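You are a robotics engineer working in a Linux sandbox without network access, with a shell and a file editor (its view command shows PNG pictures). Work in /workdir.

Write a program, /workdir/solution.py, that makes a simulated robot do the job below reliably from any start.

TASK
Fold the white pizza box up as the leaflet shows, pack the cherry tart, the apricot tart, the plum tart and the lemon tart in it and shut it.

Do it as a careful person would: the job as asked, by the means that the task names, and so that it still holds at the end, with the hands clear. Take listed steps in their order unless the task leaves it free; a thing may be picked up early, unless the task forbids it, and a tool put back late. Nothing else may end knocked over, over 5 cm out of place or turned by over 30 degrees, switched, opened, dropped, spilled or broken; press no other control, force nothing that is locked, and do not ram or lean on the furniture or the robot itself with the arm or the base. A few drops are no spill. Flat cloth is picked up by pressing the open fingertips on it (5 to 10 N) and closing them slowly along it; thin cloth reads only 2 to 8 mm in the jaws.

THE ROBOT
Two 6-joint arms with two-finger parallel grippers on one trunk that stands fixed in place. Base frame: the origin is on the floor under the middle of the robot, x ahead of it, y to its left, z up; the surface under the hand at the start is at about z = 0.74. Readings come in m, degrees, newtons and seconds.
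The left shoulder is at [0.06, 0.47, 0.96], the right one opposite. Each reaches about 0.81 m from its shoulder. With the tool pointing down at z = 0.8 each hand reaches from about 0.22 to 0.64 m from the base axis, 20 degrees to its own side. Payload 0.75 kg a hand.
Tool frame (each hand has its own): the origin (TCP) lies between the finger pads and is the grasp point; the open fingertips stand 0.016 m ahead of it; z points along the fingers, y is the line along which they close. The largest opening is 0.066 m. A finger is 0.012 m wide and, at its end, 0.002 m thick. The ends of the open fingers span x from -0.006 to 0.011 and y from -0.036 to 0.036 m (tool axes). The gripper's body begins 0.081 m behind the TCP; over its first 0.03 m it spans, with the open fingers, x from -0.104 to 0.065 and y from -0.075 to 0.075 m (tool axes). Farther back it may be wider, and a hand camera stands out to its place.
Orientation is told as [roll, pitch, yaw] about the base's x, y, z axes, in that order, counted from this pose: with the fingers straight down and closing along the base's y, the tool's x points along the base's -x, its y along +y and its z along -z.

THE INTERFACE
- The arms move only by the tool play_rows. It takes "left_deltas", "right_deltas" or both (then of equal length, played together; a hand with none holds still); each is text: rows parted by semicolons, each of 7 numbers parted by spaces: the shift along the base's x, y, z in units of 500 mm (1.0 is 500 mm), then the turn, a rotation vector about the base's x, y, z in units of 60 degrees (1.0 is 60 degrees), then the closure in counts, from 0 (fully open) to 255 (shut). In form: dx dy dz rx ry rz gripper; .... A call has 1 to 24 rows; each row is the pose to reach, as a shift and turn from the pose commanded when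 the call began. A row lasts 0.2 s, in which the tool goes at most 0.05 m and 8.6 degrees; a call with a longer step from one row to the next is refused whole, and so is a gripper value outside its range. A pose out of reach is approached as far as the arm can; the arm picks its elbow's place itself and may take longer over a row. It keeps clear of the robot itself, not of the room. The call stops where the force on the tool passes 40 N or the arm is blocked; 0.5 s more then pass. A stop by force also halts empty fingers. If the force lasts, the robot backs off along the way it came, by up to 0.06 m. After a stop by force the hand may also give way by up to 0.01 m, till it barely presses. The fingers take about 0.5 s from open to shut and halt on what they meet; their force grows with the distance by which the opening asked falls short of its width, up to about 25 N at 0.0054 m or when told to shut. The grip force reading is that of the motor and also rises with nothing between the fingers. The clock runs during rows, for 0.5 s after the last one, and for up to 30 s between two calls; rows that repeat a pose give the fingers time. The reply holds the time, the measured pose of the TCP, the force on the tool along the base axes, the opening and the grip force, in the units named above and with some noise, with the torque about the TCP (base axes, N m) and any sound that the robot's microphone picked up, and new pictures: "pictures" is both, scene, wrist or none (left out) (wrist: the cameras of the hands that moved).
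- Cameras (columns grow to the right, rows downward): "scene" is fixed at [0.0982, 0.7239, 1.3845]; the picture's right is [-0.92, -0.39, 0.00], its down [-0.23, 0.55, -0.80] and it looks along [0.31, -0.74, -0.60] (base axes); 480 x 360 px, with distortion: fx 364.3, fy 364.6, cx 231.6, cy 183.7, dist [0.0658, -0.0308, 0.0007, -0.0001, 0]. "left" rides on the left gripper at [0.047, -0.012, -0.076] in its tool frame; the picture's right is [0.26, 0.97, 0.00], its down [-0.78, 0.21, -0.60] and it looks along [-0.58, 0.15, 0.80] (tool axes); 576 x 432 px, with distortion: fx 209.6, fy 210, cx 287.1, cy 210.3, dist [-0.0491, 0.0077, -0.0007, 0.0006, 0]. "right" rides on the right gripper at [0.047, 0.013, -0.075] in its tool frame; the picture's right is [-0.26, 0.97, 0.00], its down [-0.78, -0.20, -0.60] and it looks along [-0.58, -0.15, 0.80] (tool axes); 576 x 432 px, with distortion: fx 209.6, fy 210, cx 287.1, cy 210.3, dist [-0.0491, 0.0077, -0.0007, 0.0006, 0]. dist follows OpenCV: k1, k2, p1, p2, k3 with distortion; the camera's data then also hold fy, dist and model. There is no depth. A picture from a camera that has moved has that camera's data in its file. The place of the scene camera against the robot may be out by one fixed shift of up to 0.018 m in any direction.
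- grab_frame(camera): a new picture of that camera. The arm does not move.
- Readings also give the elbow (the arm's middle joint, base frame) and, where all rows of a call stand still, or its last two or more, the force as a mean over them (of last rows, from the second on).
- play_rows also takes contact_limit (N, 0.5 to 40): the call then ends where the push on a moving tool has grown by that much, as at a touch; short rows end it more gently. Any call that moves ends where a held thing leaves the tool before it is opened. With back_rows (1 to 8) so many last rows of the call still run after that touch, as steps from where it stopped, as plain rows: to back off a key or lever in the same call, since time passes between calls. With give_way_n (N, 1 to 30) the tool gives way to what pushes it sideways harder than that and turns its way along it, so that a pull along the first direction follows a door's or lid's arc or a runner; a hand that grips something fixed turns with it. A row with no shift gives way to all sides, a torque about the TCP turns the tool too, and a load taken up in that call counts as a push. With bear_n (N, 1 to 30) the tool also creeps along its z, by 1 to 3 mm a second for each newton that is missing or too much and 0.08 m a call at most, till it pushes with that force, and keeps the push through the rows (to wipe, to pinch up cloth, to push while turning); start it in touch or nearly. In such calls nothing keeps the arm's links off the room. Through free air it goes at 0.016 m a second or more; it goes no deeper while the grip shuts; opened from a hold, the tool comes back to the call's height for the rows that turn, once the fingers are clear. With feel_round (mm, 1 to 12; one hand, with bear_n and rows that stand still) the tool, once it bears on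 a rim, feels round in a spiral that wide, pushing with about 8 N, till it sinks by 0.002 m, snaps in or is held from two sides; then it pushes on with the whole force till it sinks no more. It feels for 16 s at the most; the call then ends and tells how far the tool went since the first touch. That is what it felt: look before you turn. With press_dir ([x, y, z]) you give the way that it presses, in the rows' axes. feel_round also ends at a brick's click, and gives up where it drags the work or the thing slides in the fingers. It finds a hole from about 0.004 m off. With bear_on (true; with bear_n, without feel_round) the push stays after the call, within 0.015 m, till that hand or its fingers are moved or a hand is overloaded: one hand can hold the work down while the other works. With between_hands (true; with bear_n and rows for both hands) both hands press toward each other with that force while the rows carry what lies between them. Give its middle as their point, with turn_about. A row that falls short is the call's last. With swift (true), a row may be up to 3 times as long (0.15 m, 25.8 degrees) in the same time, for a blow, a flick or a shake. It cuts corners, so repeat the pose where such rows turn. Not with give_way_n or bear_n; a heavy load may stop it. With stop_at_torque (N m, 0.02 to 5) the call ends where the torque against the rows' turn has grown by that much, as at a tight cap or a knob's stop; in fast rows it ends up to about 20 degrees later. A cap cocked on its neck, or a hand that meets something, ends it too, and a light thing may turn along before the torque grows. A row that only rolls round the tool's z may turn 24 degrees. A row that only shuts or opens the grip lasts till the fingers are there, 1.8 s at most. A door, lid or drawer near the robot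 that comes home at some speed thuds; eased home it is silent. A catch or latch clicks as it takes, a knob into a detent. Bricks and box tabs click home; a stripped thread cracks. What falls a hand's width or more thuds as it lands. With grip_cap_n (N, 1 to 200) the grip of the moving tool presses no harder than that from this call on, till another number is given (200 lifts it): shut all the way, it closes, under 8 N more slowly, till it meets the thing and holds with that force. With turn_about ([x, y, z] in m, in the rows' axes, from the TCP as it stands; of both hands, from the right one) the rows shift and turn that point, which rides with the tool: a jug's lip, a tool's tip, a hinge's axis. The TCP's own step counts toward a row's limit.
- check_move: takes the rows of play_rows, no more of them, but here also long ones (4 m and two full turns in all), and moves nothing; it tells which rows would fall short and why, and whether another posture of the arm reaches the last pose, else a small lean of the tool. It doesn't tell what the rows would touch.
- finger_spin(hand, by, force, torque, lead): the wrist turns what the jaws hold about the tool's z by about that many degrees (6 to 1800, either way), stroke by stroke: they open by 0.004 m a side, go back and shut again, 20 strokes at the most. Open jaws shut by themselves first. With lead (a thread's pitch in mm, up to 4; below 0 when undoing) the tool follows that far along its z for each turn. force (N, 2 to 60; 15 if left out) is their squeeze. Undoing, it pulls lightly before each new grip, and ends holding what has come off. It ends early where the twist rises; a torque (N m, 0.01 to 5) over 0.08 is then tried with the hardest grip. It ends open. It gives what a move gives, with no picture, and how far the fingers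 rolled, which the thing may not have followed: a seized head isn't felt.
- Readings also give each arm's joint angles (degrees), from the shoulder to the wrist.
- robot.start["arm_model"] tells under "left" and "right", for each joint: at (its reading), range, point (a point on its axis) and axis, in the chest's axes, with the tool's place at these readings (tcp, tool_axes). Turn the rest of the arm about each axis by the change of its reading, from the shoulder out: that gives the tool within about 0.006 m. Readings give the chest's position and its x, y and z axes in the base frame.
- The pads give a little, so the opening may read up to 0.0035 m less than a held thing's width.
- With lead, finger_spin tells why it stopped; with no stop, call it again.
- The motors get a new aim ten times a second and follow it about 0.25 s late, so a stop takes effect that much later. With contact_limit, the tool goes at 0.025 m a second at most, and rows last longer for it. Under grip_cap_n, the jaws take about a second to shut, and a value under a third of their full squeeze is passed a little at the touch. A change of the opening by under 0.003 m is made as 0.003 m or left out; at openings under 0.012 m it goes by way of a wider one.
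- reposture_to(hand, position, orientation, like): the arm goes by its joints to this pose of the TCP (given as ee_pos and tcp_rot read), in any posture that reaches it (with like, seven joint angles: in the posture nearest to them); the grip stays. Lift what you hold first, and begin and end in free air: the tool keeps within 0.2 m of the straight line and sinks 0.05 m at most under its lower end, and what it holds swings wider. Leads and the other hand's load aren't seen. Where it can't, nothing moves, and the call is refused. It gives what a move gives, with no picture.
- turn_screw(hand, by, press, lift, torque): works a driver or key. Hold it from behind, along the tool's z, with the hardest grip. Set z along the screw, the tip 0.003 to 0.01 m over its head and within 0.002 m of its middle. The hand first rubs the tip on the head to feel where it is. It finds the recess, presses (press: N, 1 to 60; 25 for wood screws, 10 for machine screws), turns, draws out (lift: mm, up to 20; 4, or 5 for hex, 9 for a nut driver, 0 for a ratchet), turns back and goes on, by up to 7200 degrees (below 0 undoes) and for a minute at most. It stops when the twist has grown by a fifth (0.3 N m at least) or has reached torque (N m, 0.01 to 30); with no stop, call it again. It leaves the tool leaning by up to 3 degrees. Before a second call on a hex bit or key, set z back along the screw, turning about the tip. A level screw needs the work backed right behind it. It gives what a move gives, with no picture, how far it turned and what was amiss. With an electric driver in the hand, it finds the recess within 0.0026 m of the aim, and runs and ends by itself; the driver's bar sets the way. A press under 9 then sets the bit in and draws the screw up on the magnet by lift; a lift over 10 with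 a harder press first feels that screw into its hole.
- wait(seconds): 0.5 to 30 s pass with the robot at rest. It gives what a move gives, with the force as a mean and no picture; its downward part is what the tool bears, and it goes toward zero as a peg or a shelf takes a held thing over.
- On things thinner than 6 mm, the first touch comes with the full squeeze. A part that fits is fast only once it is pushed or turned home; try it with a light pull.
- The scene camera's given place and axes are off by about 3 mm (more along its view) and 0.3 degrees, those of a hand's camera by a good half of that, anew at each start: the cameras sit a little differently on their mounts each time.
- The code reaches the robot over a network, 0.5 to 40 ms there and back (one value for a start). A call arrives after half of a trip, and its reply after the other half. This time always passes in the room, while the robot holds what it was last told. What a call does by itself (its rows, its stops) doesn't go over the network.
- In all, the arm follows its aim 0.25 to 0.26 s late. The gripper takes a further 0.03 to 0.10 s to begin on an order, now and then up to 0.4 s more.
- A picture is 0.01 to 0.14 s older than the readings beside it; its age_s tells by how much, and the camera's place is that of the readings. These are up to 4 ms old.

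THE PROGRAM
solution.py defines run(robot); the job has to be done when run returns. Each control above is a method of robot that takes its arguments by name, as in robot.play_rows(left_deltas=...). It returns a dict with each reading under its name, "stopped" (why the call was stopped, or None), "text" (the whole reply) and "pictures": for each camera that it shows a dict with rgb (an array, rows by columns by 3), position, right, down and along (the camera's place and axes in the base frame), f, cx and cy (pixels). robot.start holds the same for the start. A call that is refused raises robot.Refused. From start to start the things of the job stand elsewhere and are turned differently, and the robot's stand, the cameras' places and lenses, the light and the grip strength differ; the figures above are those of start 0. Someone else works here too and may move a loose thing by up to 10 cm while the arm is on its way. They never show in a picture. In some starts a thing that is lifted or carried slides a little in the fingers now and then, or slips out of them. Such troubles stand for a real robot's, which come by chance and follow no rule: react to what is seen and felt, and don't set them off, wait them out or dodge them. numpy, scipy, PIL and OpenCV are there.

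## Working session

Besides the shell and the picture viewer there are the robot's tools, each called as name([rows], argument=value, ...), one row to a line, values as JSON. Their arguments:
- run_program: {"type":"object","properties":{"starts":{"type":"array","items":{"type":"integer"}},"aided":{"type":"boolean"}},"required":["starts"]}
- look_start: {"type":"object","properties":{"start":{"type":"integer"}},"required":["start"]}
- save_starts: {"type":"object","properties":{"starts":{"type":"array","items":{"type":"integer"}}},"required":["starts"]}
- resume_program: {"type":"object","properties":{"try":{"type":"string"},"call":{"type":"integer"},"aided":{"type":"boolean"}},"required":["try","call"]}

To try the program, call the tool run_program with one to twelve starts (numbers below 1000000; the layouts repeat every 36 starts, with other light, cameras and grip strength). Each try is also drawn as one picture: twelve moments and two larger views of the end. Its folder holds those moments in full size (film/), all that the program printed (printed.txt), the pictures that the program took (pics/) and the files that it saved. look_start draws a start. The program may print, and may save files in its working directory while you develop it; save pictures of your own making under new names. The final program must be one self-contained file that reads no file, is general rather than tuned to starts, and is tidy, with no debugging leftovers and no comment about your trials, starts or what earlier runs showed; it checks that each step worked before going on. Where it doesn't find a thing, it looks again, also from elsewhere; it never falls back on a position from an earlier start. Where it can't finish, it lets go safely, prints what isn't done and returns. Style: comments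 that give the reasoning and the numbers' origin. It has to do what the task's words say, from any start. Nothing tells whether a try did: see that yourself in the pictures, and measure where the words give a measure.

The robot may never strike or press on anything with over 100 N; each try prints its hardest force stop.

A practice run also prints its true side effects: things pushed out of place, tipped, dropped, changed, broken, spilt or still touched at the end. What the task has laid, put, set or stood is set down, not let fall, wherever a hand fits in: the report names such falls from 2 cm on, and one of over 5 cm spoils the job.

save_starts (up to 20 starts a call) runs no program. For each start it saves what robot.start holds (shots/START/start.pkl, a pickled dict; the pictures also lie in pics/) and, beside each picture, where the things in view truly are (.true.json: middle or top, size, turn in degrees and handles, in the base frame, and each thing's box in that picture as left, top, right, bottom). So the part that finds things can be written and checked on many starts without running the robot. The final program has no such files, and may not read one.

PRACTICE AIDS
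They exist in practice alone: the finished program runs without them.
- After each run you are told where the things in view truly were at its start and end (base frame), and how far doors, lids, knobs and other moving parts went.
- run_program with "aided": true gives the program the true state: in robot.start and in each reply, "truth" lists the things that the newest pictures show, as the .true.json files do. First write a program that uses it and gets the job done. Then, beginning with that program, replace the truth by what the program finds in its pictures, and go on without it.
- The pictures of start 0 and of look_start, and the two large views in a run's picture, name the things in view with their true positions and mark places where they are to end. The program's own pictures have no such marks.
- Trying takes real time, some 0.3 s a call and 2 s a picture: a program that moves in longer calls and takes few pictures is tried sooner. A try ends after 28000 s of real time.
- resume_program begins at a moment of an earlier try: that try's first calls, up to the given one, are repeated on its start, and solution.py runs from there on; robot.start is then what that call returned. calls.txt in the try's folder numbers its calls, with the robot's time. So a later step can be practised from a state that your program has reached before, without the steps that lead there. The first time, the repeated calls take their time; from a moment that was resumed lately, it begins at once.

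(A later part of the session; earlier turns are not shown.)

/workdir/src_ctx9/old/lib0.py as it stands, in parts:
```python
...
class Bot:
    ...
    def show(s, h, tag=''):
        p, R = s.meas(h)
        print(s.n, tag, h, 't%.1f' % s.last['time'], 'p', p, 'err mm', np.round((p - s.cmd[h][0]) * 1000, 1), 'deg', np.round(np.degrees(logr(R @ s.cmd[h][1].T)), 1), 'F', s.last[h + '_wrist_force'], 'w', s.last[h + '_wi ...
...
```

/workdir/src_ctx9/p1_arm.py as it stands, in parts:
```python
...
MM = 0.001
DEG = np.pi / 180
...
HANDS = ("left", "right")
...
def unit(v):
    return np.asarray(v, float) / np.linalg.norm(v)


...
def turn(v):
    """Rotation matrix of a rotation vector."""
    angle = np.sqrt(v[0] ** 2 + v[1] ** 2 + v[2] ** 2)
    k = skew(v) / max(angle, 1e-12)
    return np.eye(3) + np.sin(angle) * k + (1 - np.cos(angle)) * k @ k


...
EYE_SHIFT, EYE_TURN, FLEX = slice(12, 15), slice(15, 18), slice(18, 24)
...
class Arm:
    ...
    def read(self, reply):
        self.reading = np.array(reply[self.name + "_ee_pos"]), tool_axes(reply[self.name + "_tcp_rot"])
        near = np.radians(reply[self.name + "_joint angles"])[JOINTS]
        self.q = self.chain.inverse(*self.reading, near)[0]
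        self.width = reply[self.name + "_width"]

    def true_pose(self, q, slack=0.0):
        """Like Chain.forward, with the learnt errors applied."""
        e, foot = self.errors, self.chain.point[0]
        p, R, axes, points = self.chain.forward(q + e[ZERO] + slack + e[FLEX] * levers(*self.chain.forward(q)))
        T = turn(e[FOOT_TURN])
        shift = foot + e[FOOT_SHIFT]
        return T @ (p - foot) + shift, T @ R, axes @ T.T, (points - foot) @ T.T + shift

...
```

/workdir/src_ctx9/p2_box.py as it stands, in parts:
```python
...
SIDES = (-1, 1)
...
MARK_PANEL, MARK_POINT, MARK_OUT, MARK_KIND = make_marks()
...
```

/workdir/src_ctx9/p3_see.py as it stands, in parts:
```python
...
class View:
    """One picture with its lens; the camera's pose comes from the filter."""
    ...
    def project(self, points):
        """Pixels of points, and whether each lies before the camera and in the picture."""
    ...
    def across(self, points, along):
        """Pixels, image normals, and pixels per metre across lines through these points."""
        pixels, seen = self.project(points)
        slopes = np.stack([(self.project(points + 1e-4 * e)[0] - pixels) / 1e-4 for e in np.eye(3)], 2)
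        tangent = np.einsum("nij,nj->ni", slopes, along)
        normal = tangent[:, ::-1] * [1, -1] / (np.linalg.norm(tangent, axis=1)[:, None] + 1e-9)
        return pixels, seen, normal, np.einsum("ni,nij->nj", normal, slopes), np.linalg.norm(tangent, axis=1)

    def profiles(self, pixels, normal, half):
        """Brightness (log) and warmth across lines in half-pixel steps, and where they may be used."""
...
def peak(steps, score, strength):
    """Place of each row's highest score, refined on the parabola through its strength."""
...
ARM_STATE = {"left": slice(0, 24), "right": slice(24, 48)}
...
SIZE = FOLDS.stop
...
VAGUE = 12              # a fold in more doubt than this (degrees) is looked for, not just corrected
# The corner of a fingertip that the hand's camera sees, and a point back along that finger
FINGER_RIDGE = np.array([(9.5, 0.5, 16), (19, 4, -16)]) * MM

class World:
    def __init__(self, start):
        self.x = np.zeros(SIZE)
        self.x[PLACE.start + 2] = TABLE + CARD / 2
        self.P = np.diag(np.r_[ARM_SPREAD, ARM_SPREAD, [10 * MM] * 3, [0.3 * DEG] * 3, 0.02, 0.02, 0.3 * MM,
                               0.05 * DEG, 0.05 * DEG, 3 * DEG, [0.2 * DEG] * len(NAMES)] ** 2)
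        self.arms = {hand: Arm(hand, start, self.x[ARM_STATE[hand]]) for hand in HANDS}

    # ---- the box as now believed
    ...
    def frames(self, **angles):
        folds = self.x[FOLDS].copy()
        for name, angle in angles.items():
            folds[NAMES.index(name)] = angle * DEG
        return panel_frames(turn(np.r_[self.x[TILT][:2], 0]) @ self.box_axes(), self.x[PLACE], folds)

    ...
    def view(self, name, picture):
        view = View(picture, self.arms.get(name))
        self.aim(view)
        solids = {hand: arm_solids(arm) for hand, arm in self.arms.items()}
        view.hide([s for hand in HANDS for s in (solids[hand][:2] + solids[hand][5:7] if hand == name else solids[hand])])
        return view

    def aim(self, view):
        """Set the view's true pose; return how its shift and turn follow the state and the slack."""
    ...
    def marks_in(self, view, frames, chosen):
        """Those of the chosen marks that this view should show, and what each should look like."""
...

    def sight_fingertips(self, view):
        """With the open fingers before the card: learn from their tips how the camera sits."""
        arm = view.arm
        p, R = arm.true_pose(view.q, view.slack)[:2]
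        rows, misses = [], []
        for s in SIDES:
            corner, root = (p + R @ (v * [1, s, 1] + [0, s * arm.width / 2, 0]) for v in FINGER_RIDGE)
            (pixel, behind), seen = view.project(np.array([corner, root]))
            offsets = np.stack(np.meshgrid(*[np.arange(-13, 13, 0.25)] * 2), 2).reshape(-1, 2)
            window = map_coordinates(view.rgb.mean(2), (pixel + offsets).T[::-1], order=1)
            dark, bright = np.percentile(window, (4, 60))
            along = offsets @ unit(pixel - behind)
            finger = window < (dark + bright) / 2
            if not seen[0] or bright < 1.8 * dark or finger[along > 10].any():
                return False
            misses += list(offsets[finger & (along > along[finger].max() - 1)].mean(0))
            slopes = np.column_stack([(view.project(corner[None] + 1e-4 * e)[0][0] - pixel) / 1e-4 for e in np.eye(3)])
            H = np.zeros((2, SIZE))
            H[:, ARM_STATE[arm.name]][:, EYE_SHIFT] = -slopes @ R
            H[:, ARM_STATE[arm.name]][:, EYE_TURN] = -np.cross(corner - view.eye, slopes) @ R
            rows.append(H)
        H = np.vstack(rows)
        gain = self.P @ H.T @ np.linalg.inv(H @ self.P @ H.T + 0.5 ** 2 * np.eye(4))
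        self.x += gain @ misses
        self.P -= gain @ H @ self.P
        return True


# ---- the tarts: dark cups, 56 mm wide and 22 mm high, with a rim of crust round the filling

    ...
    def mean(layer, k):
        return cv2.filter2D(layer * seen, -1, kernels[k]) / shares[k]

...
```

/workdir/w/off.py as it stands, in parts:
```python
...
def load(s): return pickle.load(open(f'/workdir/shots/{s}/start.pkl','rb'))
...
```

View /workdir/runs/089_start8/film.png

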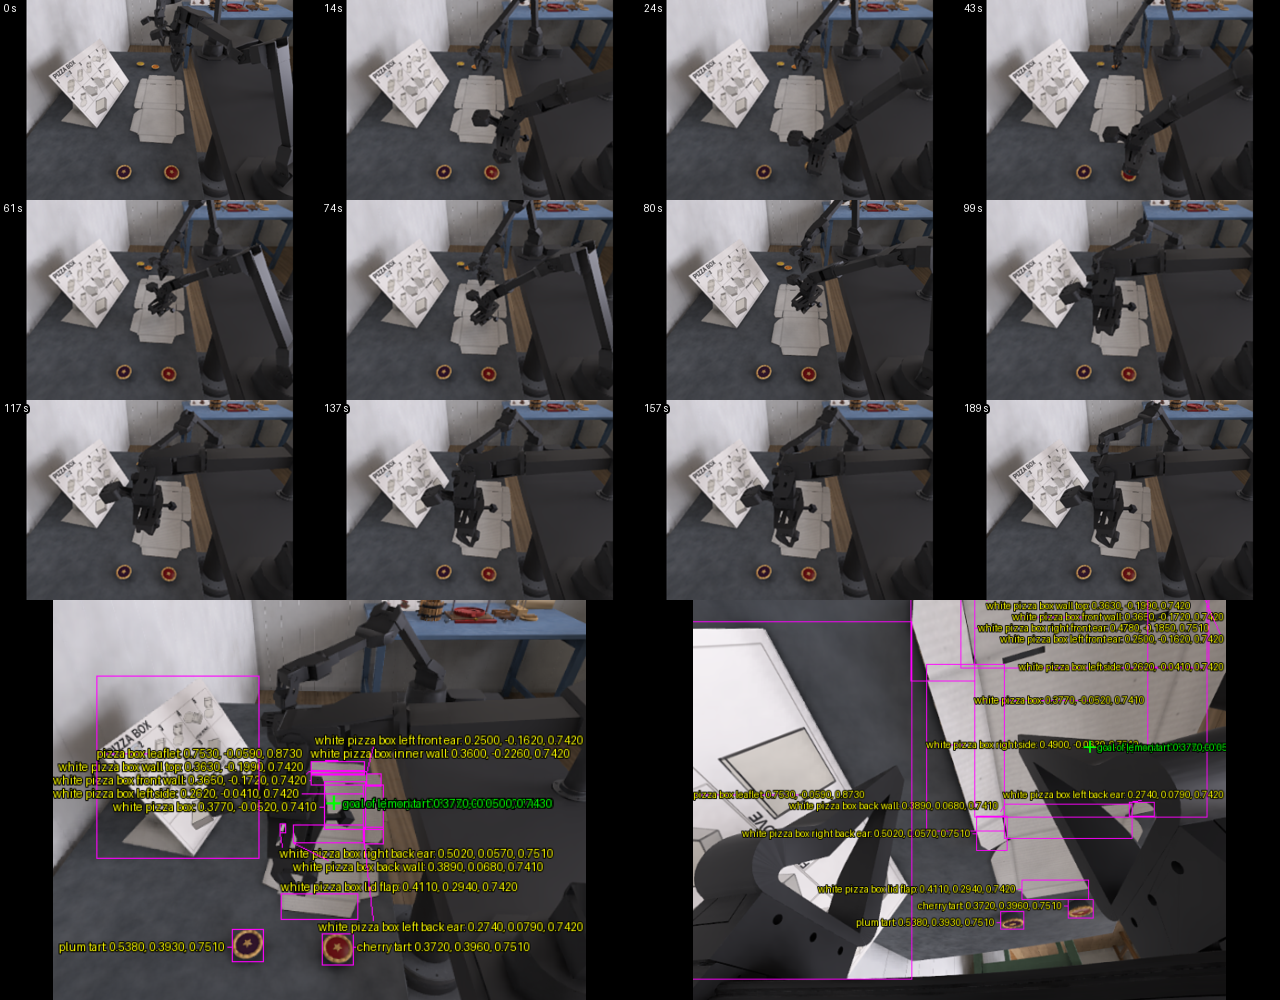

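```bash
cd /workdir && cat w/lib.py | head -60; cat w/dump.py; python3 - <<'E'
import pickle
L=pickle.load(open('runs/089_start8/log.pkl','rb'))['log']
for i,e in enumerate(L[:116],1):
    r=e['rep']; print(i,e['name'],e['tag'],e['args'].get('camera',''),r.get('time'),r.get('right_width'), r.get('right_wrist_force'), e['state']['level'])
E
```

```text
import glob,pickle,json,time,sys
src=''.join(open(f).read() for f in sorted(glob.glob('/workdir/src/p[1-3]_*.py')))
exec(compile(src,'parts','exec'))
np.set_printoptions(precision=2, suppress=True, linewidth=200)
def shot(s):
    S=pickle.load(open(f'/workdir/shots/{s}/start.pkl','rb')); T={}
    for f in glob.glob(f'/workdir/shots/{s}/pics/*.true.json'):
        for t in json.load(open(f))['things']: T[t['name']]=t
    return S,T
import sys,pickle,cv2,numpy as np
# dump.py rundir out scale cols  call[:cam] ...   (call numbers as in log.pkl, 1-based; a-b ranges)
D=pickle.load(open(sys.argv[1]+'/log.pkl','rb')); L=D['log']; out,sc,cols=sys.argv[2],float(sys.argv[3]),int(sys.argv[4]); ims=[]
for a in sys.argv[5:]:
    k,_,cam=a.partition(':'); lo,_,hi=k.partition('-')
    for i in range(int(lo),min(len(L),int(hi or lo))+1):
        for n,c in ((L[i-1]['rep'] if i else D['start']).get('pictures') or {}).items():
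            if cam and n[0] not in cam: continue
            im=cv2.resize(c['rgb'][:,:,::-1],(int(576*sc),int(432*sc)),interpolation=cv2.INTER_CUBIC if sc>1 else cv2.INTER_AREA)
            im=(255*(im/255.)**0.75).astype(np.uint8)
            cv2.putText(im,f"{i} {n} {L[i-1].get('tag','')}",(3,14),0,0.5,(0,255,255),1); ims.append(im)
while len(ims)%cols: ims.append(ims[0]*0)
cv2.imwrite(out,np.vstack([np.hstack(ims[i:i+cols]) for i in range(0,len(ims),cols)]))
1 reposture_to look_down/fly  3.5 0.066 [14.4, 8.2, 0.8] {'left': 0.0, 'right': 0.0}
2 play_rows calibrate/look_down  4.7 0.066 [-3.6, -1.9, -4.1] {'left': 0.0, 'right': 0.0}
3 reposture_to look_down/fly  6.1 0.066 [-3.5, -1.5, -2.8] {'left': 0.0, 'right': 0.0}
4 play_rows calibrate/look_down  7.2 0.066 [-2.9, -1.1, -2.6] {'left': 0.0, 'right': 0.0}
5 grab_frame calibrate/observe scene None None None {'left': 0.0, 'right': 0.0}
6 grab_frame calibrate/observe left None None None {'left': 0.0, 'right': 0.0}
7 grab_frame calibrate/observe right None None None {'left': 0.0, 'right': 0.0}
8 play_rows <module>/calibrate  9.9 0.066 [0.4, 1.6, -0.8] {'left': 0.0, 'right': 0.0}
9 grab_frame calibrate/observe right None None None {'left': 0.0, 'right': 0.0}
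10 grab_frame calibrate/observe left None None None {'left': 0.0, 'right': 0.0}
11 play_rows fly/rise  11.9 0.066 [1.5, 1.5, -0.4] {'left': 0.0, 'right': 0.0}
12 reposture_to pick/fly  13.6 0.066 [0.3, 0.4, -1.2] {'left': 0.0, 'right': 0.0}
13 play_rows clear_space/pick  14.9 0.066 [1.4, 0.3, -1.4] {'left': 0.0, 'right': 0.0}
14 grab_frame clear_space/pick left None None None {'left': 0.0, 'right': 0.0}
15 play_rows clear_space/pick  16.6 0.066 [0.6, 0.5, -1.0] {'left': 0.0, 'right': 0.0}
16 grab_frame clear_space/pick left None None None {'left': 0.0, 'right': 0.0}
17 play_rows clear_space/pick  18.6 0.066 [0.4, -0.2, -0.9] {'left': 0.0, 'right': 0.0}
18 play_rows clear_space/pick  22.6 0.066 [1.0, 0.6, -0.6] {'left': 0.0, 'right': 0.0}
19 play_rows clear_space/pick  24.1 0.066 [-0.4, 0.1, -0.6] {'left': 0.0, 'right': 0.0}
20 play_rows centre/clear_space  25.3 0.066 [0.3, 0.2, 0.3] {'left': 0.0, 'right': 0.0}
21 play_rows clear_space/put  26.6 0.066 [-0.4, 0.2, -0.2] {'left': 0.0, 'right': 0.0}
22 play_rows clear_space/put  28.5 0.066 [0.0, 1.5, -0.7] {'left': 0.0, 'right': 0.0}
23 play_rows clear_space/put  31.2 0.066 [-0.7, -0.3, 0.0] {'left': 0.0, 'right': 0.0}
24 play_rows fly/rise  32.9 0.066 [0.2, 0.8, -0.6] {'left': 0.0, 'right': 0.0}
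25 reposture_to pick/fly  34.1 0.066 [14.1, 2.6, -4.4] {'left': 0.0, 'right': 0.0}
26 play_rows clear_space/pick  35.4 0.066 [-0.5, 0.0, -2.2] {'left': 0.0, 'right': 0.0}
27 grab_frame clear_space/pick right None None None {'left': 0.0, 'right': 0.0}
28 play_rows clear_space/pick  37.0 0.066 [-5.1, -0.2, -2.3] {'left': 0.0, 'right': 0.0}
29 grab_frame clear_space/pick right None None None {'left': 0.0, 'right': 0.0}
30 play_rows clear_space/pick  39.3 0.066 [-1.4, 0.0, -1.3] {'left': 0.0, 'right': 0.0}
31 play_rows clear_space/pick  42.7 0.0468 [5.8, 1.9, 0.2] {'left': 0.0, 'right': 0.0}
32 play_rows clear_space/pick  44.0 0.0471 [-2.8, 0.0, -1.6] {'left': 0.0, 'right': 0.0}
33 play_rows centre/clear_space  45.5 0.0471 [-2.6, -1.2, -1.3] {'left': 0.0, 'right': 0.0}
34 play_rows clear_space/put  46.7 0.0471 [10.7, 2.3, -0.8] {'left': 0.0, 'right': 0.0}
35 play_rows clear_space/put  48.6 0.0468 [-5.8, 0.0, -1.4] {'left': 0.0, 'right': 0.0}
36 play_rows clear_space/put  51.3 0.066 [7.3, 2.1, -1.7] {'left': 0.0, 'right': 0.0}
37 play_rows fly/rise  52.8 0.066 [1.8, -0.8, -2.6] {'left': 0.0, 'right': 0.0}
38 reposture_to centre/fly  54.0 0.066 [12.7, 9.5, -2.3] {'left': 0.0, 'right': 0.0}
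39 play_rows fly/rise  55.4 0.066 [12.8, 7.7, -3.9] {'left': 0.0, 'right': 0.0}
40 reposture_to centre/fly  57.0 0.066 [11.4, 7.8, -2.3] {'left': 0.0, 'right': 0.0}
41 play_rows <module>/centre  58.6 0.0418 [5.9, 4.1, -0.4] {'left': 0.0, 'right': 0.0}
42 grab_frame centre/observe left None None None {'left': 0.0, 'right': 0.0}
43 grab_frame centre/observe right None None None {'left': 0.0, 'right': 0.0}
44 play_rows <module>/centre  61.2 0.0 [3.9, 1.7, -3.1] {'left': 0.0, 'right': 0.0}
45 play_rows <module>/centre  62.8 0.0 [-4.2, -4.1, 13.3] {'left': 0.0, 'right': 0.0}
46 play_rows <module>/centre  66.1 0.0 [5.5, -3.2, 8.1] {'left': 0.0, 'right': 0.0}
47 play_rows <module>/centre  68.5 0.0 [2.1, 1.2, -1.6] {'left': 0.0, 'right': 0.0}
48 grab_frame centre/observe scene None None None {'left': 0.0, 'right': 0.0}
49 grab_frame centre/observe left None None None {'left': 0.0, 'right': 0.0}
50 grab_frame centre/observe right None None None {'left': 0.0, 'right': 0.0}
51 reposture_to centre/fly  70.2 0.0 [12.6, 11.6, -4.6] {'left': 0.0, 'right': 0.0}
52 reposture_to centre/fly  71.1 0.0 [11.8, 11.2, -3.5] {'left': 0.0, 'right': 0.0}
53 play_rows <module>/centre  72.4 0.0 [0.3, -0.2, -2.7] {'left': 0.0, 'right': 0.0}
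54 grab_frame centre/observe left None None None {'left': 0.0, 'right': 0.0}
55 grab_frame centre/observe right None None None {'left': 0.0, 'right': 0.0}
56 play_rows <module>/centre  74.4 0.0 [0.9, 1.5, -3.6] {'left': 0.0, 'right': 0.0}
57 play_rows <module>/centre  75.9 0.0 [-14.7, -11.5, 14.8] {'left': 0.0, 'right': 0.0}
58 play_rows <module>/centre  77.6 0.0 [-1.6, -8.2, 11.8] {'left': 0.0, 'right': 0.0}
59 play_rows <module>/centre  80.1 0.0 [0.1, 0.4, -1.2] {'left': 0.0, 'right': 0.0}
60 grab_frame centre/observe scene None None None {'left': 0.0, 'right': 0.0}
61 grab_frame centre/observe left None None None {'left': 0.0, 'right': 0.0}
62 grab_frame centre/observe right None None None {'left': 0.0, 'right': 0.0}
63 reposture_to park/fly  82.3 0.0 [0.3, 0.2, -0.9] {'left': 0.0, 'right': 0.0}
64 reposture_to approach/fly  84.4 0.0 [-27.1, -21.0, -2.6] {'left': 0.0, 'right': 0.0}
65 play_rows set_to/approach  86.1 0.0601 [13.8, 11.6, -0.9] {'left': 0.0, 'right': 0.0}
66 grab_frame measure/observe right None None None {'left': 0.0, 'right': 0.0}
67 play_rows bite/seat  88.9 0.0595 [-26.9, -20.5, 6.9] {'left': 0.0, 'right': 0.0}
68 play_rows bite/seat  90.4 0.0499 [-11.1, -9.1, 1.9] {'left': 0.0, 'right': np.float64(2.5284909373294555)}
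69 play_rows set_to/bite  91.9 0.0499 [-19.0, -14.5, 19.4] {'left': 0.0, 'right': np.float64(2.5284909373294555)}
70 play_rows set_to/bite  98.6 0.0418 [-9.1, -8.0, 18.0] {'left': 0.0, 'right': np.float64(2.5284909373294555)}
71 play_rows set_to/bite  101.1 0.0195 [0.7, 3.6, 20.8] {'left': 0.0, 'right': np.float64(2.5284909373294555)}
72 play_rows set_to/bite  104.0 0.0583 [2.4, 2.1, -2.0] {'left': 0.0, 'right': np.float64(2.5284909373294555)}
73 play_rows set_to/bite  106.3 0.0583 [-13.9, -12.1, -3.8] {'left': 0.0, 'right': np.float64(2.5284909373294555)}
74 grab_frame measure/observe right None None None {'left': 0.0, 'right': np.float64(2.5284909373294555)}
75 play_rows stand_up/seat  110.4 0.0611 [-10.5, -8.9, 3.0] {'left': 0.0, 'right': np.float64(2.5284909373294555)}
76 play_rows stand_up/seat  111.9 0.044 [15.6, 12.7, 8.2] {'left': 0.0, 'right': np.float64(1.2718983019287782)}
77 play_rows set_to/stand_up  113.4 0.044 [2.6, 1.2, 19.1] {'left': 0.0, 'right': np.float64(1.2718983019287782)}
78 play_rows set_to/stand_up  116.8 0.0 [12.2, 5.5, 12.4] {'left': 0.0, 'right': np.float64(1.2718983019287782)}
79 play_rows let_go/withdraw  118.3 0.0 [11.1, 5.1, 12.8] {'left': 0.0, 'right': np.float64(1.2718983019287782)}
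80 play_rows let_go/withdraw  120.2 0.0 [-11.0, -9.7, -0.4] {'left': 0.0, 'right': np.float64(1.2718983019287782)}
81 play_rows let_go/withdraw  121.9 0.0 [-1.1, -1.8, -3.3] {'left': 0.0, 'right': np.float64(1.2718983019287782)}
82 play_rows withdraw/rise  123.3 0.0 [6.5, 5.1, 0.0] {'left': 0.0, 'right': np.float64(1.2718983019287782)}
83 reposture_to look_down/fly  125.2 0.0 [12.0, 10.1, 2.0] {'left': 0.0, 'right': np.float64(1.2718983019287782)}
84 play_rows find_box_again/look_down  126.3 0.066 [1.1, 0.3, 1.3] {'left': 0.0, 'right': np.float64(1.2718983019287782)}
85 reposture_to look_down/fly  127.7 0.066 [1.1, -0.2, 1.7] {'left': 0.0, 'right': np.float64(1.2718983019287782)}
86 play_rows find_box_again/look_down  128.8 0.066 [2.0, 1.0, 0.9] {'left': 0.0, 'right': np.float64(1.2718983019287782)}
87 grab_frame <module>/find_box_again scene None None None {'left': 0.0, 'right': np.float64(1.2718983019287782)}
88 grab_frame <module>/find_box_again left None None None {'left': 0.0, 'right': np.float64(1.2718983019287782)}
89 grab_frame <module>/find_box_again right None None None {'left': 0.0, 'right': np.float64(1.2718983019287782)}
90 reposture_to park/fly  133.0 0.066 [0.7, 0.6, 0.7] {'left': 0.0, 'right': np.float64(1.2718983019287782)}
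91 reposture_to approach/fly  134.9 0.066 [-20.5, -18.5, -2.9] {'left': 0.0, 'right': np.float64(1.2718983019287782)}
92 play_rows set_to/approach  136.6 0.0601 [8.6, 8.2, -0.5] {'left': 0.0, 'right': np.float64(1.2718983019287782)}
93 grab_frame measure/observe right None None None {'left': 0.0, 'right': np.float64(1.2718983019287782)}
94 play_rows bite/seat  139.4 0.0605 [2.4, 2.0, 9.3] {'left': 0.0, 'right': np.float64(1.2718983019287782)}
95 play_rows bite/seat  140.9 0.0499 [-18.3, -16.9, 6.2] {'left': 0.0, 'right': np.float64(1.0867078201186846)}
96 play_rows set_to/bite  142.4 0.0499 [6.8, 3.3, 24.8] {'left': 0.0, 'right': np.float64(1.0867078201186846)}
97 play_rows set_to/bite  149.2 0.0496 [-2.1, -4.0, 23.3] {'left': 0.0, 'right': np.float64(1.0867078201186846)}
98 play_rows set_to/bite  151.2 0.0211 [-5.2, 1.8, 22.4] {'left': 0.0, 'right': np.float64(1.0867078201186846)}
99 play_rows set_to/bite  154.5 0.058 [2.2, 2.2, 1.1] {'left': 0.0, 'right': np.float64(1.0867078201186846)}
100 play_rows set_to/bite  157.2 0.0608 [-2.5, -1.3, -1.9] {'left': 0.0, 'right': np.float64(1.0867078201186846)}
101 grab_frame measure/observe right None None None {'left': 0.0, 'right': np.float64(1.0867078201186846)}
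102 play_rows bite/seat  160.8 0.0605 [-7.7, -7.4, 5.0] {'left': 0.0, 'right': np.float64(1.0867078201186846)}
103 play_rows bite/seat  162.4 0.0499 [-18.7, -15.8, 4.2] {'left': 0.0, 'right': np.float64(1.7041103342099433)}
104 play_rows set_to/bite  163.9 0.0496 [4.6, 4.4, 20.7] {'left': 0.0, 'right': np.float64(1.7041103342099433)}
105 play_rows set_to/bite  170.7 0.0434 [-4.9, -4.9, 17.4] {'left': 0.0, 'right': np.float64(1.7041103342099433)}
106 play_rows set_to/bite  172.6 0.0434 [-4.5, -6.4, 19.4] {'left': 0.0, 'right': np.float64(1.7041103342099433)}
107 play_rows set_to/bite  174.1 0.0434 [5.2, 5.4, 20.7] {'left': 0.0, 'right': np.float64(1.7041103342099433)}
108 play_rows set_to/bite  175.4 0.0434 [1.6, 2.5, 17.0] {'left': 0.0, 'right': np.float64(1.7041103342099433)}
109 play_rows set_to/bite  177.8 0.0425 [-7.8, -4.8, 20.7] {'left': 0.0, 'right': np.float64(1.7041103342099433)}
110 play_rows set_to/bite  180.9 0.058 [-5.3, -4.4, 0.6] {'left': 0.0, 'right': np.float64(1.7041103342099433)}
111 play_rows set_to/bite  183.2 0.0608 [3.8, 4.5, -1.3] {'left': 0.0, 'right': np.float64(1.7041103342099433)}
112 grab_frame measure/observe right None None None {'left': 0.0, 'right': np.float64(1.7041103342099433)}
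113 play_rows let_go/withdraw  185.0 0.0608 [3.5, 3.2, -1.1] {'left': 0.0, 'right': np.float64(1.7041103342099433)}
114 play_rows let_go/withdraw  186.6 0.066 [14.2, 11.1, 1.0] {'left': 0.0, 'right': np.float64(1.7041103342099433)}
115 play_rows let_go/withdraw  188.3 0.066 [7.5, 6.0, -0.5] {'left': 0.0, 'right': np.float64(1.7041103342099433)}
116 play_rows withdraw/rise  189.4 0.066 [-5.0, -3.9, -2.2] {'left': 0.0, 'right': np.float64(1.7041103342099433)}
```

```bash
cd /workdir && cat > w/lib.py <<'E'
import glob,pickle,json,time,sys
src=''.join(open(f).read() for f in sorted(glob.glob('/workdir/src/p[1-6]_*.py')))
exec(compile(src,'parts','exec'))
np.set_printoptions(precision=2, suppress=True, linewidth=200)
def shot(s):
    S=pickle.load(open(f'/workdir/shots/{s}/start.pkl','rb')); T={}
    for f in glob.glob(f'/workdir/shots/{s}/pics/*.true.json'):
        for t in json.load(open(f))['things']: T[t['name']]=t
    return S,T
def load(run):
    d=glob.glob('/workdir/runs/%s*'%run)[0]; D=pickle.load(open(d+'/log.pkl','rb'))
    if 'arm_model' not in D['start'] or D.get('base'):
        D['start0']=next(iter(pickle.load(open(d+'/checks.pkl','rb')).values()))['start']
    else: D['start0']=D['start']
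    return D
def world_at(D,n):
    """World with the state that was logged at absolute call n, and arms as last read."""
    L=D['log']; i=n-D.get('base',0)-1
    W=World(D['start0']); st=L[i]['state']; W.x[:]=st['x']
    if st['P'] is not None: W.P=st['P'].astype(float); W.P=(W.P+W.P.T)/2+1e-12*np.eye(len(W.P))
    rep=next((e['rep'] for e in L[i::-1] if 'left_ee_pos' in e['rep']),D['start'])
    for a in W.arms.values(): a.read(rep)
    return W
def views_at(D,W,*ns):
    return [W.view(k,p) for n in ns for k,p in D['log'][n-D.get('base',0)-1]['rep']['pictures'].items()]
def draw(W,v,sc=2,frames=None):
    im=(255*(np.clip(v.rgb,0,255)/255)**0.75).astype(np.uint8)[:,:,::-1]; im=cv2.resize(im,None,fx=sc,fy=sc,interpolation=cv2.INTER_CUBIC)
    m=W.marks_in(v,frames or W.frames(),np.ones(len(MARK_PANEL),bool))
    for p,c,b,s in zip(m['pixels'],m['clear'],m['band'],m['sure']):
        cv2.circle(im,tuple(np.round((p+0.5)*sc-0.5).astype(int)),1,(0,255,0) if c else (0,128,255) if b else (255,0,255) if s else (255,128,0),-1)
    return im
E
cat > w/t4.py <<'E'
exec(open('/workdir/w/lib.py').read())
D=load('089'); ims=[]
for n in (9,10):
    W=world_at(D,n); v=views_at(D,W,n)[0]; arm=v.arm; p,R=arm.true_pose(v.q)[:2]
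    sc=6; im=cv2.resize(D['log'][n-1]['rep']['pictures'][arm.name]['rgb'][:,:,::-1],None,fx=sc,fy=sc,interpolation=cv2.INTER_CUBIC)
    for s in SIDES:
        for pt,col in (((9.5,0.5,16),(0,0,255)),((-0.5,0.5,16),(0,255,0)),((19,4,-16),(255,0,0))):
            px=v.project((p+R@(np.array(pt)*MM*[1,s,1]+[0,s*arm.width/2,0]))[None])[0][0]; print(arm.name,s,pt,px)
            cv2.circle(im,tuple(np.round((px+.5)*sc-.5).astype(int)),4,col,-1)
    ims.append(im[150*sc:270*sc,160*sc:420*sc])
cv2.imwrite('w/a.png',np.vstack(ims))
E
python3 w/t4.py
```

```text
right -1 (9.5, 0.5, 16) [216.9  177.15]
right -1 (-0.5, 0.5, 16) [225.46 193.88]
right -1 (19, 4, -16) [170.99 199.33]
right 1 (9.5, 0.5, 16) [355.54 142.36]
right 1 (-0.5, 0.5, 16) [357.1  162.78]
right 1 (19, 4, -16) [394.12 145.06]
left -1 (9.5, 0.5, 16) [216.  143.3]
left -1 (-0.5, 0.5, 16) [214.58 163.97]
left -1 (19, 4, -16) [175.31 146.62]
left 1 (9.5, 0.5, 16) [356.91 178.33]
left 1 (-0.5, 0.5, 16) [348.23 195.24]
left 1 (19, 4, -16) [403.79 201.48]
```

View /workdir/w/a.png

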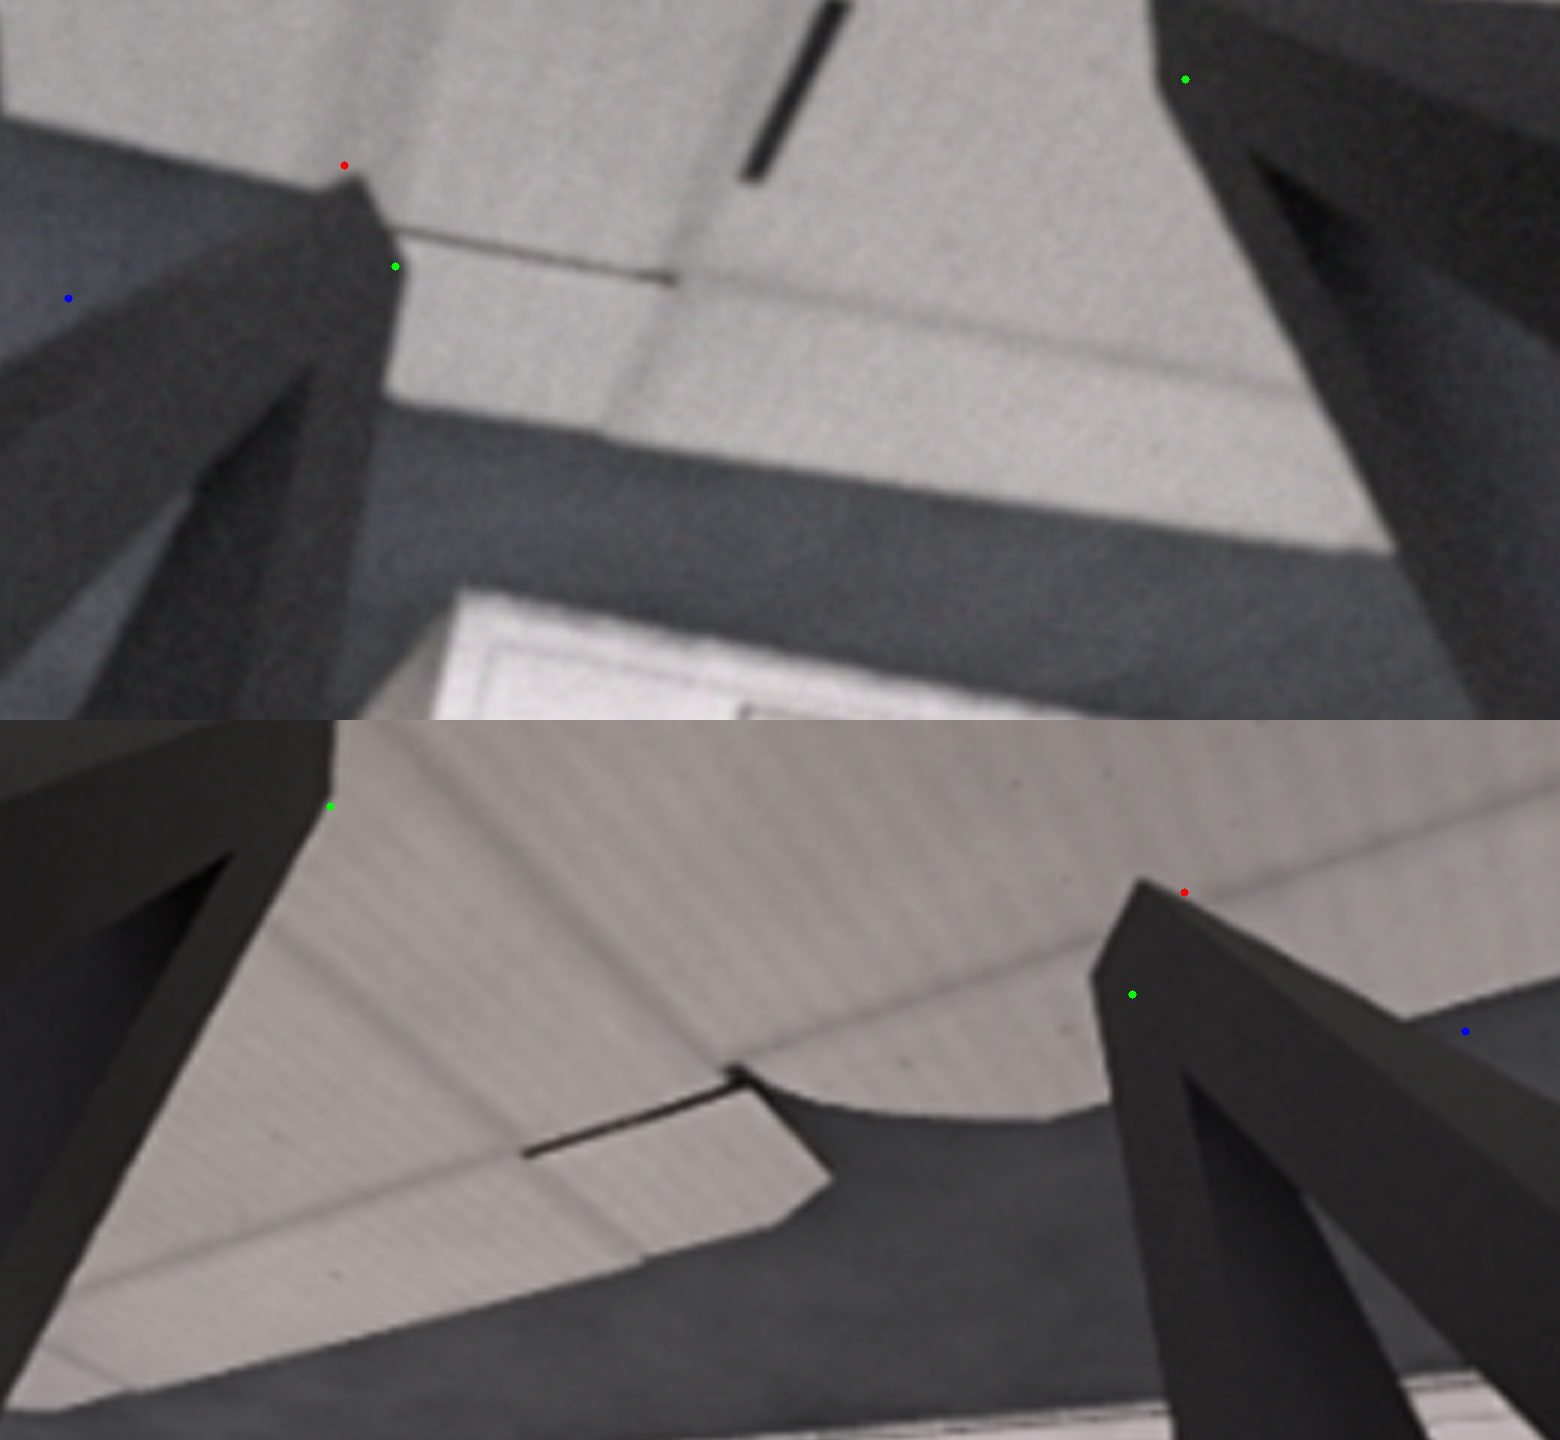

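```bash
cd /workdir && ls shots | wc -l && cat > w/t5.py <<'E'
exec(open('/workdir/w/lib.py').read())
from scipy.optimize import least_squares
import os
# geometry g: dy, ztip, x2 at z=14, x2 at z=-4, x3 at z=14, x3 at z=-4
def segs(g):
    dy,zt,a,b,c,d=g
    return np.array([[(8,dy,zt),(1,dy,zt)],[(a,dy,13),(b,dy,-4)],[(c,2.5,13),(d,6,-4)]])*MM
def pts(g,w):
    out=[];al=[];k=[]
    for s in SIDES:
        for j,(a,b) in enumerate(segs(g)):
            for t in np.linspace(0.1,0.9,5):
                out.append((a+(b-a)*t)*[1,s,1]+[0,s*w/2,0]); al.append(unit((b-a)*[1,s,1])); k.append((s,j))
    return np.array(out),np.array(al),k
g0=np.array([0,16,-1.2,-5,10.5,15.5])
data=[]
def setv(v,e):
    v.eye=v.mount[0]+e[:3]*MM; v.axes=turn(e[3:]*DEG)@v.mount[1]
def measure(v,g,e,half):
    setv(v,e); P,al,k=pts(g,v.arm.width); px,seen,n,slope,_=v.across(P,al)
    cen=np.array([v.project(np.array([[5*MM,s*(v.arm.width/2+2*MM),3*MM]]))[0][0] for s,_ in k])
    n=n*np.sign(((px-cen)*n).sum(1))[:,None]
    v.hidden=np.zeros(v.shade.shape,np.uint8)
    steps,shade,_,_=v.profiles(px,n,half+4)
    lin=np.exp(shade); rise=gaussian_filter1d(lin,1.5,axis=1,order=1)[:,8:-8]; st=rise/lin[:,8:-8]
    off,ok=peak(steps[8:-8],rise*(st>0.03),rise)
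    return px+n*off[:,None],n,ok,st.max(1)
for s in sorted(os.listdir('shots'),key=int):
    S,T=shot(s); W=World(S)
    for h in HANDS:
        v=View(S['pictures'][h],W.arms[h]); e=np.zeros(6)
        for half in (11,6,3):
            m,n,ok,st=measure(v,g0,e,half)
            def f(e):
                setv(v,e); return np.r_[(((v.project(pts(g0,v.arm.width)[0])[0]-m)*n).sum(1)*ok)/(half/4),e/[2,2,2,.2,.2,.2]]
            e=least_squares(f,e,loss='cauchy').x
        m,n,ok,st=measure(v,g0,e,4)
        if ok.reshape(6,5).sum(1).min()>=3: data.append((s,h,v,e,m,n,ok))
print(len(data))
def solve(g,d):
    s,h,v,e,m,n,ok=d; P=pts(g,v.arm.width)[0]
    def f(e):
        setv(v,e); return np.r_[(((v.project(P)[0]-m)*n).sum(1)*ok)/0.3,e/[1.8,1.8,1.8,.2,.2,.2]]
    r=least_squares(f,e,loss='soft_l1'); return r.x,f(r.x)
r=least_squares(lambda g:np.concatenate([solve(g,d)[1] for d in data]),g0,loss='soft_l1',diff_step=None,x_scale=1,max_nfev=6,jac=lambda g:np.column_stack([(np.concatenate([solve(g+0.05*u,d)[1] for d in data])-np.concatenate([solve(g,d)[1] for d in data]))/0.05 for u in np.eye(6)]))
print(r.x)
for h in HANDS:
    E=np.array([solve(r.x,d)[0] for d in data if d[1]==h]); R=np.array([solve(r.x,d)[1][:30]*.3 for d in data if d[1]==h])
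    print(h,len(E),'mean',E.mean(0),'sd',E.std(0)); print(np.median(R,0).reshape(6,5), np.median(np.abs(R)))
E
time python3 w/t5.py
```

```text
36
61
[ 1.1  20.32 -3.45 -6.35 10.57 15.11]
left 31 mean [ 0.43  1.2  -0.18  0.57  0.01 -0.17] sd [1.41 1.41 2.01 0.28 0.06 0.23]
[[ 0.02 -0.05 -0.07 -0.11 -0.1 ]
 [-0.18 -0.05  0.05  0.2   0.35]
 [ 0.01 -0.01  0.02  0.04  0.01]
 [ 0.04  0.02  0.05  0.06  0.05]
 [ 0.12  0.04 -0.01 -0.11 -0.22]
 [ 0.11 -0.06 -0.13 -0.05  0.  ]] 0.09254122780966406
right 30 mean [ 1.17 -0.66  0.46 -0.69  0.01  0.09] sd [1.39 1.46 1.55 0.24 0.08 0.18]
[[ 0.04  0.06  0.05  0.04  0.06]
 [ 0.09 -0.01 -0.08 -0.14 -0.22]
 [-0.09 -0.11 -0.09  0.    0.01]
 [ 0.02 -0.01 -0.05 -0.1  -0.13]
 [-0.25 -0.07  0.07  0.22  0.41]
 [ 0.08  0.03  0.01  0.02  0.  ]] 0.09025774861685953
real	0m21.540s
user	0m21.575s
sys	0m0.376s
```

```bash
cd /workdir && python3 - <<'E'
s=open('w/t5.py').read()
s=s.replace("""    dy,zt,a,b,c,d=g
    return np.array([[(8,dy,zt),(1,dy,zt)],[(a,dy,13),(b,dy,-4)],[(c,2.5,13),(d,6,-4)]])*MM""",
"""    dy,zt,a,b,c,d,ya,yb,yc,yd,dy2,zt2=g
    return np.array([[(8,dy,zt),(1,dy2,zt2)],[(a,ya,13),(b,yb,-4)],[(c,yc,13),(d,yd,-4)]])*MM""")
s=s.replace("g0=np.array([0,16,-1.2,-5,10.5,15.5])","g0=np.array([0,16,-1.2,-5,10.5,15.5,0,0,2.5,6,0,16.])")
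s=s.replace("np.eye(6)]))","np.eye(12)]))")
s=s.replace("print(len(data))","print(len(data)); data=data[:]")
s=s.replace("r=least_squares(lambda g:np.concatenate([solve(g,d)[1] for d in data])","F=lambda g:np.concatenate([solve(g,d)[1] for d in data]+[(g-g0)*np.array([1,30,1,1,1,1,1,1,1,1,1,30])])\nr=least_squares(F")
s=s.replace("(np.concatenate([solve(g+0.05*u,d)[1] for d in data])-np.concatenate([solve(g,d)[1] for d in data]))/0.05","(F(g+0.05*u)-F0)/0.05 for F0 in [F(g)]").replace("loss='soft_l1',diff_step","diff_step")
open('w/t5.py','w').write(s)
E
time python3 w/t5.py
```

```text
61
[-0.28 16.02 -0.5  -5.97 10.21 14.65 -0.12  1.13  4.76  8.88 -0.35 16.  ]
left 31 mean [ 0.75  0.76 -0.4   0.02  0.01 -0.08] sd [1.45 1.51 1.97 0.11 0.05 0.2 ]
[[ 0.01 -0.01 -0.03 -0.01  0.03]
 [ 0.01  0.   -0.01  0.01  0.01]
 [ 0.01 -0.03 -0.01  0.01 -0.01]
 [ 0.02  0.03  0.04  0.08  0.09]
 [-0.04 -0.08 -0.04 -0.07 -0.07]
 [ 0.07 -0.1  -0.15 -0.05  0.  ]] 0.0681806313307824
right 30 mean [ 1.51 -0.1   0.31 -0.06  0.01 -0.  ] sd [1.45 1.41 1.48 0.09 0.07 0.18]
[[ 0.01  0.05  0.05  0.07  0.12]
 [-0.07 -0.09 -0.1  -0.08 -0.08]
 [-0.16 -0.15 -0.11  0.    0.05]
 [-0.03 -0.04 -0.04 -0.01 -0.02]
 [-0.03  0.    0.03  0.05  0.08]
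 [ 0.07  0.03  0.01  0.   -0.01]] 0.07669342800416781
real	0m20.988s
user	0m21.217s
sys	0m0.260s
```

```bash
cd /workdir && sed -i 's/g0=np.array(\[0,16,-1.2,-5,10.5,15.5,0,0,2.5,6,0,16.\])/g0=np.array([-0.3,16,-1.6,-7.1,9.1,13.5,-0.1,1.1,4.7,8.9,-0.3,16.])/; s/max_nfev=6/max_nfev=12/' w/t5.py && time python3 w/t5.py
```

```text
59
[-0.26 16.01 -1.28 -7.25  9.12 13.71 -0.04  1.55  6.13  9.8  -0.3  16.  ]
left 30 mean [ 0.26  0.71 -0.46  0.01 -0.04  0.02] sd [1.46 1.45 2.   0.08 0.07 0.12]
[[-0.01 -0.02  0.   -0.03 -0.01]
 [ 0.04  0.02 -0.    0.03  0.01]
 [-0.01 -0.01  0.02  0.02  0.04]
 [ 0.01  0.03  0.04  0.05  0.06]
 [-0.04 -0.06 -0.04 -0.06 -0.05]
 [-0.18 -0.2  -0.1   0.    0.12]] 0.06752522034805614
right 29 mean [ 1.04 -0.17  0.25 -0.02 -0.02 -0.06] sd [1.47 1.23 1.51 0.09 0.06 0.13]
[[ 0.01  0.04  0.06  0.04  0.04]
 [-0.04 -0.05 -0.04 -0.05 -0.07]
 [-0.18 -0.19 -0.05  0.    0.13]
 [-0.   -0.04 -0.05 -0.03 -0.04]
 [ 0.03  0.01  0.03  0.04  0.06]
 [ 0.05  0.06  0.05 -0.    0.  ]] 0.0660599932023972
real	0m18.951s
user	0m19.235s
sys	0m0.204s
```

```bash
cd /workdir && python3 - <<'E'
s=open('src/p3_see.py').read()
a=s.index("# The corner of a fingertip that"); b=s.index("class World:")
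s=s[:a]+'''# A finger's outline as its camera sees it, from and to (tool frame, y outward from the pad):
# its end, its far ridge and its near ridge. Measured in pictures.
FINGER_LINES = np.array([[(8, -0.3, 16), (1, -0.3, 16)], [(-1.7, 0, 13), (-7.7, 1.5, -4)],
                         [(8.7, 6, 13), (13.3, 9.8, -4)]]) * MM


'''+s[b:]
a=s.index("    def sight_fingertips"); b=s.index("# ---- the tarts: dark cups")
s=s[:a]+'''    def sight_fingertips(self, view):
        """Learn from the outline of the open fingers how the camera sits; False if it doesn't show."""
        arm, prior = view.arm, self.x.copy()
        lines = np.vstack([FINGER_LINES * [1, s, 1] + [0, s * arm.width / 2, 0] for s in SIDES])
        along = np.repeat(lines[:, 1] - lines[:, 0], 5, 0)
        points = np.repeat(lines[:, 0], 5, 0) + along * np.tile(np.linspace(0.1, 0.9, 5), 6)[:, None]
        inside = np.repeat(lines.reshape(2, -1, 3).mean(1), 15, 0)
        for half in (11, 6, 3, 3):
            self.aim(view)
            p, R = arm.true_pose(view.q, view.slack)[:2]
            pixels, _, normal, slope, _ = view.across(points @ R.T + p, along @ R.T)
            outward = np.sign(((pixels - view.project(inside @ R.T + p)[0]) * normal).sum(1))
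            steps, shade = view.profiles(pixels, normal * outward[:, None], half + 4)[:2]
            rise = gaussian_filter1d(np.exp(shade), 1.5, axis=1, order=1)[:, 8:-8]
            offset, ok = peak(steps[8:-8], rise * (rise > 0.03 * np.exp(shade[:, 8:-8])), rise)
            H = np.zeros((len(points), SIZE))
            H[:, ARM_STATE[arm.name]][:, EYE_SHIFT] = -slope @ R
            H[:, ARM_STATE[arm.name]][:, EYE_TURN] = -np.cross(points @ R.T + p - view.eye, slope) @ R
            noise = np.where(ok, half / 5 * (1 + (4 * offset / half) ** 2), 1e3)
            gain = self.P @ H.T @ np.linalg.inv(H @ self.P @ H.T + np.diag(noise ** 2))
            self.x[:] = prior + gain @ (offset * outward + H @ (self.x - prior))
        if (ok & (np.abs(offset) < 0.7)).reshape(6, 5).sum(1).min() < 2:
            self.x[:] = prior
            return False
        self.P -= gain @ H @ self.P
        return True


'''+s[b:]
open('src/p3_see.py','w').write(s)
E
cat > w/t4.py <<'E'
exec(open('/workdir/w/lib.py').read())
import os
E={h:[] for h in HANDS}; bad=[]
for s in sorted(os.listdir('shots'),key=int):
    S,T=shot(s); W=World(S)
    for h in HANDS:
        v=W.view(h,S['pictures'][h])
        if W.sight_fingertips(v): E[h].append(W.arms[h].errors[12:18]/np.repeat([MM,DEG],3))
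        else: bad.append((s,h))
        if s=='8': print(h,E[h][-1], np.sqrt(np.diag(W.P))[ARM_STATE[h]][12:15]/MM)
for h in HANDS: print(len(E[h]),np.mean(E[h],0),np.std(E[h],0))
print(bad)
D=load('089')
for n in (9,10):
    W=world_at(D,n); v=views_at(D,W,n)[0]; print(W.sight_fingertips(v), v.arm.name, v.arm.errors[12:18]/np.repeat([MM,DEG],3))
E
python3 w/t4.py
```

```text
left [ 0.12 -0.06  0.21  0.07 -0.01 -0.13] [1.8 1.8 1.8]
right [ 2.54  2.17  0.9  -0.03  0.04 -0.09] [1.8 1.8 1.8]
25 [-0.38  0.27 -0.09 -0.   -0.02  0.01] [1.23 1.3  1.75 0.05 0.03 0.08]
26 [ 0.48  0.05  0.31 -0.01 -0.   -0.02] [1.43 1.02 1.37 0.04 0.03 0.07]
[('0', 'left'), ('2', 'left'), ('8', 'left'), ('8', 'right'), ('9', 'right'), ('10', 'right'), ('13', 'left'), ('13', 'right'), ('16', 'right'), ('17', 'left'), ('22', 'left'), ('22', 'right'), ('24', 'left'), ('24', 'right'), ('25', 'left'), ('27', 'right'), ('29', 'left'), ('29', 'right'), ('30', 'left'), ('33', 'right'), ('35', 'left')]
False right [-0.37  0.18 -0.55 -0.03  0.03 -0.  ]
False left [ 0.17  0.12  0.24 -0.02 -0.01  0.  ]
```

```bash
cd /workdir && cat > w/t4b.py <<'E'
import re
t=open('/workdir/w/lib.py').read().replace("exec(compile(src","src=src.replace('            H = np.zeros((len(points), SIZE))','            print(half,np.where(ok,offset,np.nan).round(1))\\n            H = np.zeros((len(points), SIZE))')\nexec(compile(src")
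exec(t)
D=load('089')
for n in (9,10):
    W=world_at(D,n); v=views_at(D,W,n)[0]; print(W.sight_fingertips(v), v.arm.name, v.arm.errors[12:18]/np.repeat([MM,DEG],3))
E
python3 w/t4b.py
```

```text
11 [ 0.4  0.4  0.5  0.5  0.5  0.7  0.7  0.7  nan  0.8  8.5  nan  nan  nan -1.8  3.3  3.4  3.4  3.3  3.3  3.5  3.4  3.5  3.4  3.4 -2.5 -2.7 -2.7 -2.9 -3. ]
6 [ 0.3  0.3  0.5  0.5  0.3  0.   0.   0.1  0.1  0.1  nan  nan  nan  nan -0.2  1.5  1.5  1.4  1.4  1.4  1.2  1.   1.   1.   0.9 -0.3 -0.4 -0.4 -0.4 -0.4]
3 [ 0.2  0.2  0.4  0.3  0.2 -0.1 -0.  -0.   0.   0.   nan  nan  nan  nan -0.1  0.5  0.5  0.5  0.4  0.5  0.4  0.1  0.1  0.1 -0.1 -0.  -0.  -0.  -0.  -0.1]
3 [ 0.1  0.1  0.2  0.2  0.1 -0.1 -0.1 -0.1  0.  -0.   nan  nan  nan  nan -0.1  0.2  0.3  0.2  0.2  0.2  0.2 -0.1 -0.1 -0.1 -0.3 -0.  -0.  -0.1 -0.  -0.1]
False right [-0.37  0.18 -0.55 -0.03  0.03 -0.  ]
11 [-1.8 -1.8 -1.8 -1.8 -1.8 -2.6 -2.6 -2.7 -2.9 -2.9  2.3  2.2  2.3  2.3  2.2  6.5  6.5  6.5  6.4  6.4  5.1  5.2  5.2  5.3  5.3 -0.1 -0.4 -0.5 -0.6 -0.9]
6 [ 0.4  0.4  0.4  0.4  0.4 -0.2 -0.1 -0.2 -0.2 -0.2  0.8  0.8  0.9  0.7  0.6  3.5  3.5  3.6  3.5  3.5  2.7  2.8  2.8  2.7  2.7  0.1  0.  -0.3 -0.3 -0.6]
3 [ 0.2  0.2  0.2  0.2  0.2 -0.   0.  -0.  -0.1 -0.   0.4  0.3  0.4  0.2  0.1  2.2  2.2  2.2  2.2  2.2  1.8  1.8  1.8  1.7  1.7  0.1  0.1 -0.2 -0.3 -0.4]
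3 [ 0.1  0.1  0.1  0.1  0.1 -0.   0.   0.  -0.1  0.   0.3  0.1  0.2  0.1 -0.1  1.5  1.5  1.6  1.6  1.5  1.3  1.3  1.3  1.1  1.2  0.1  0.2 -0.1 -0.2 -0.3]
False left [ 0.17  0.12  0.24 -0.02 -0.01  0.  ]
```

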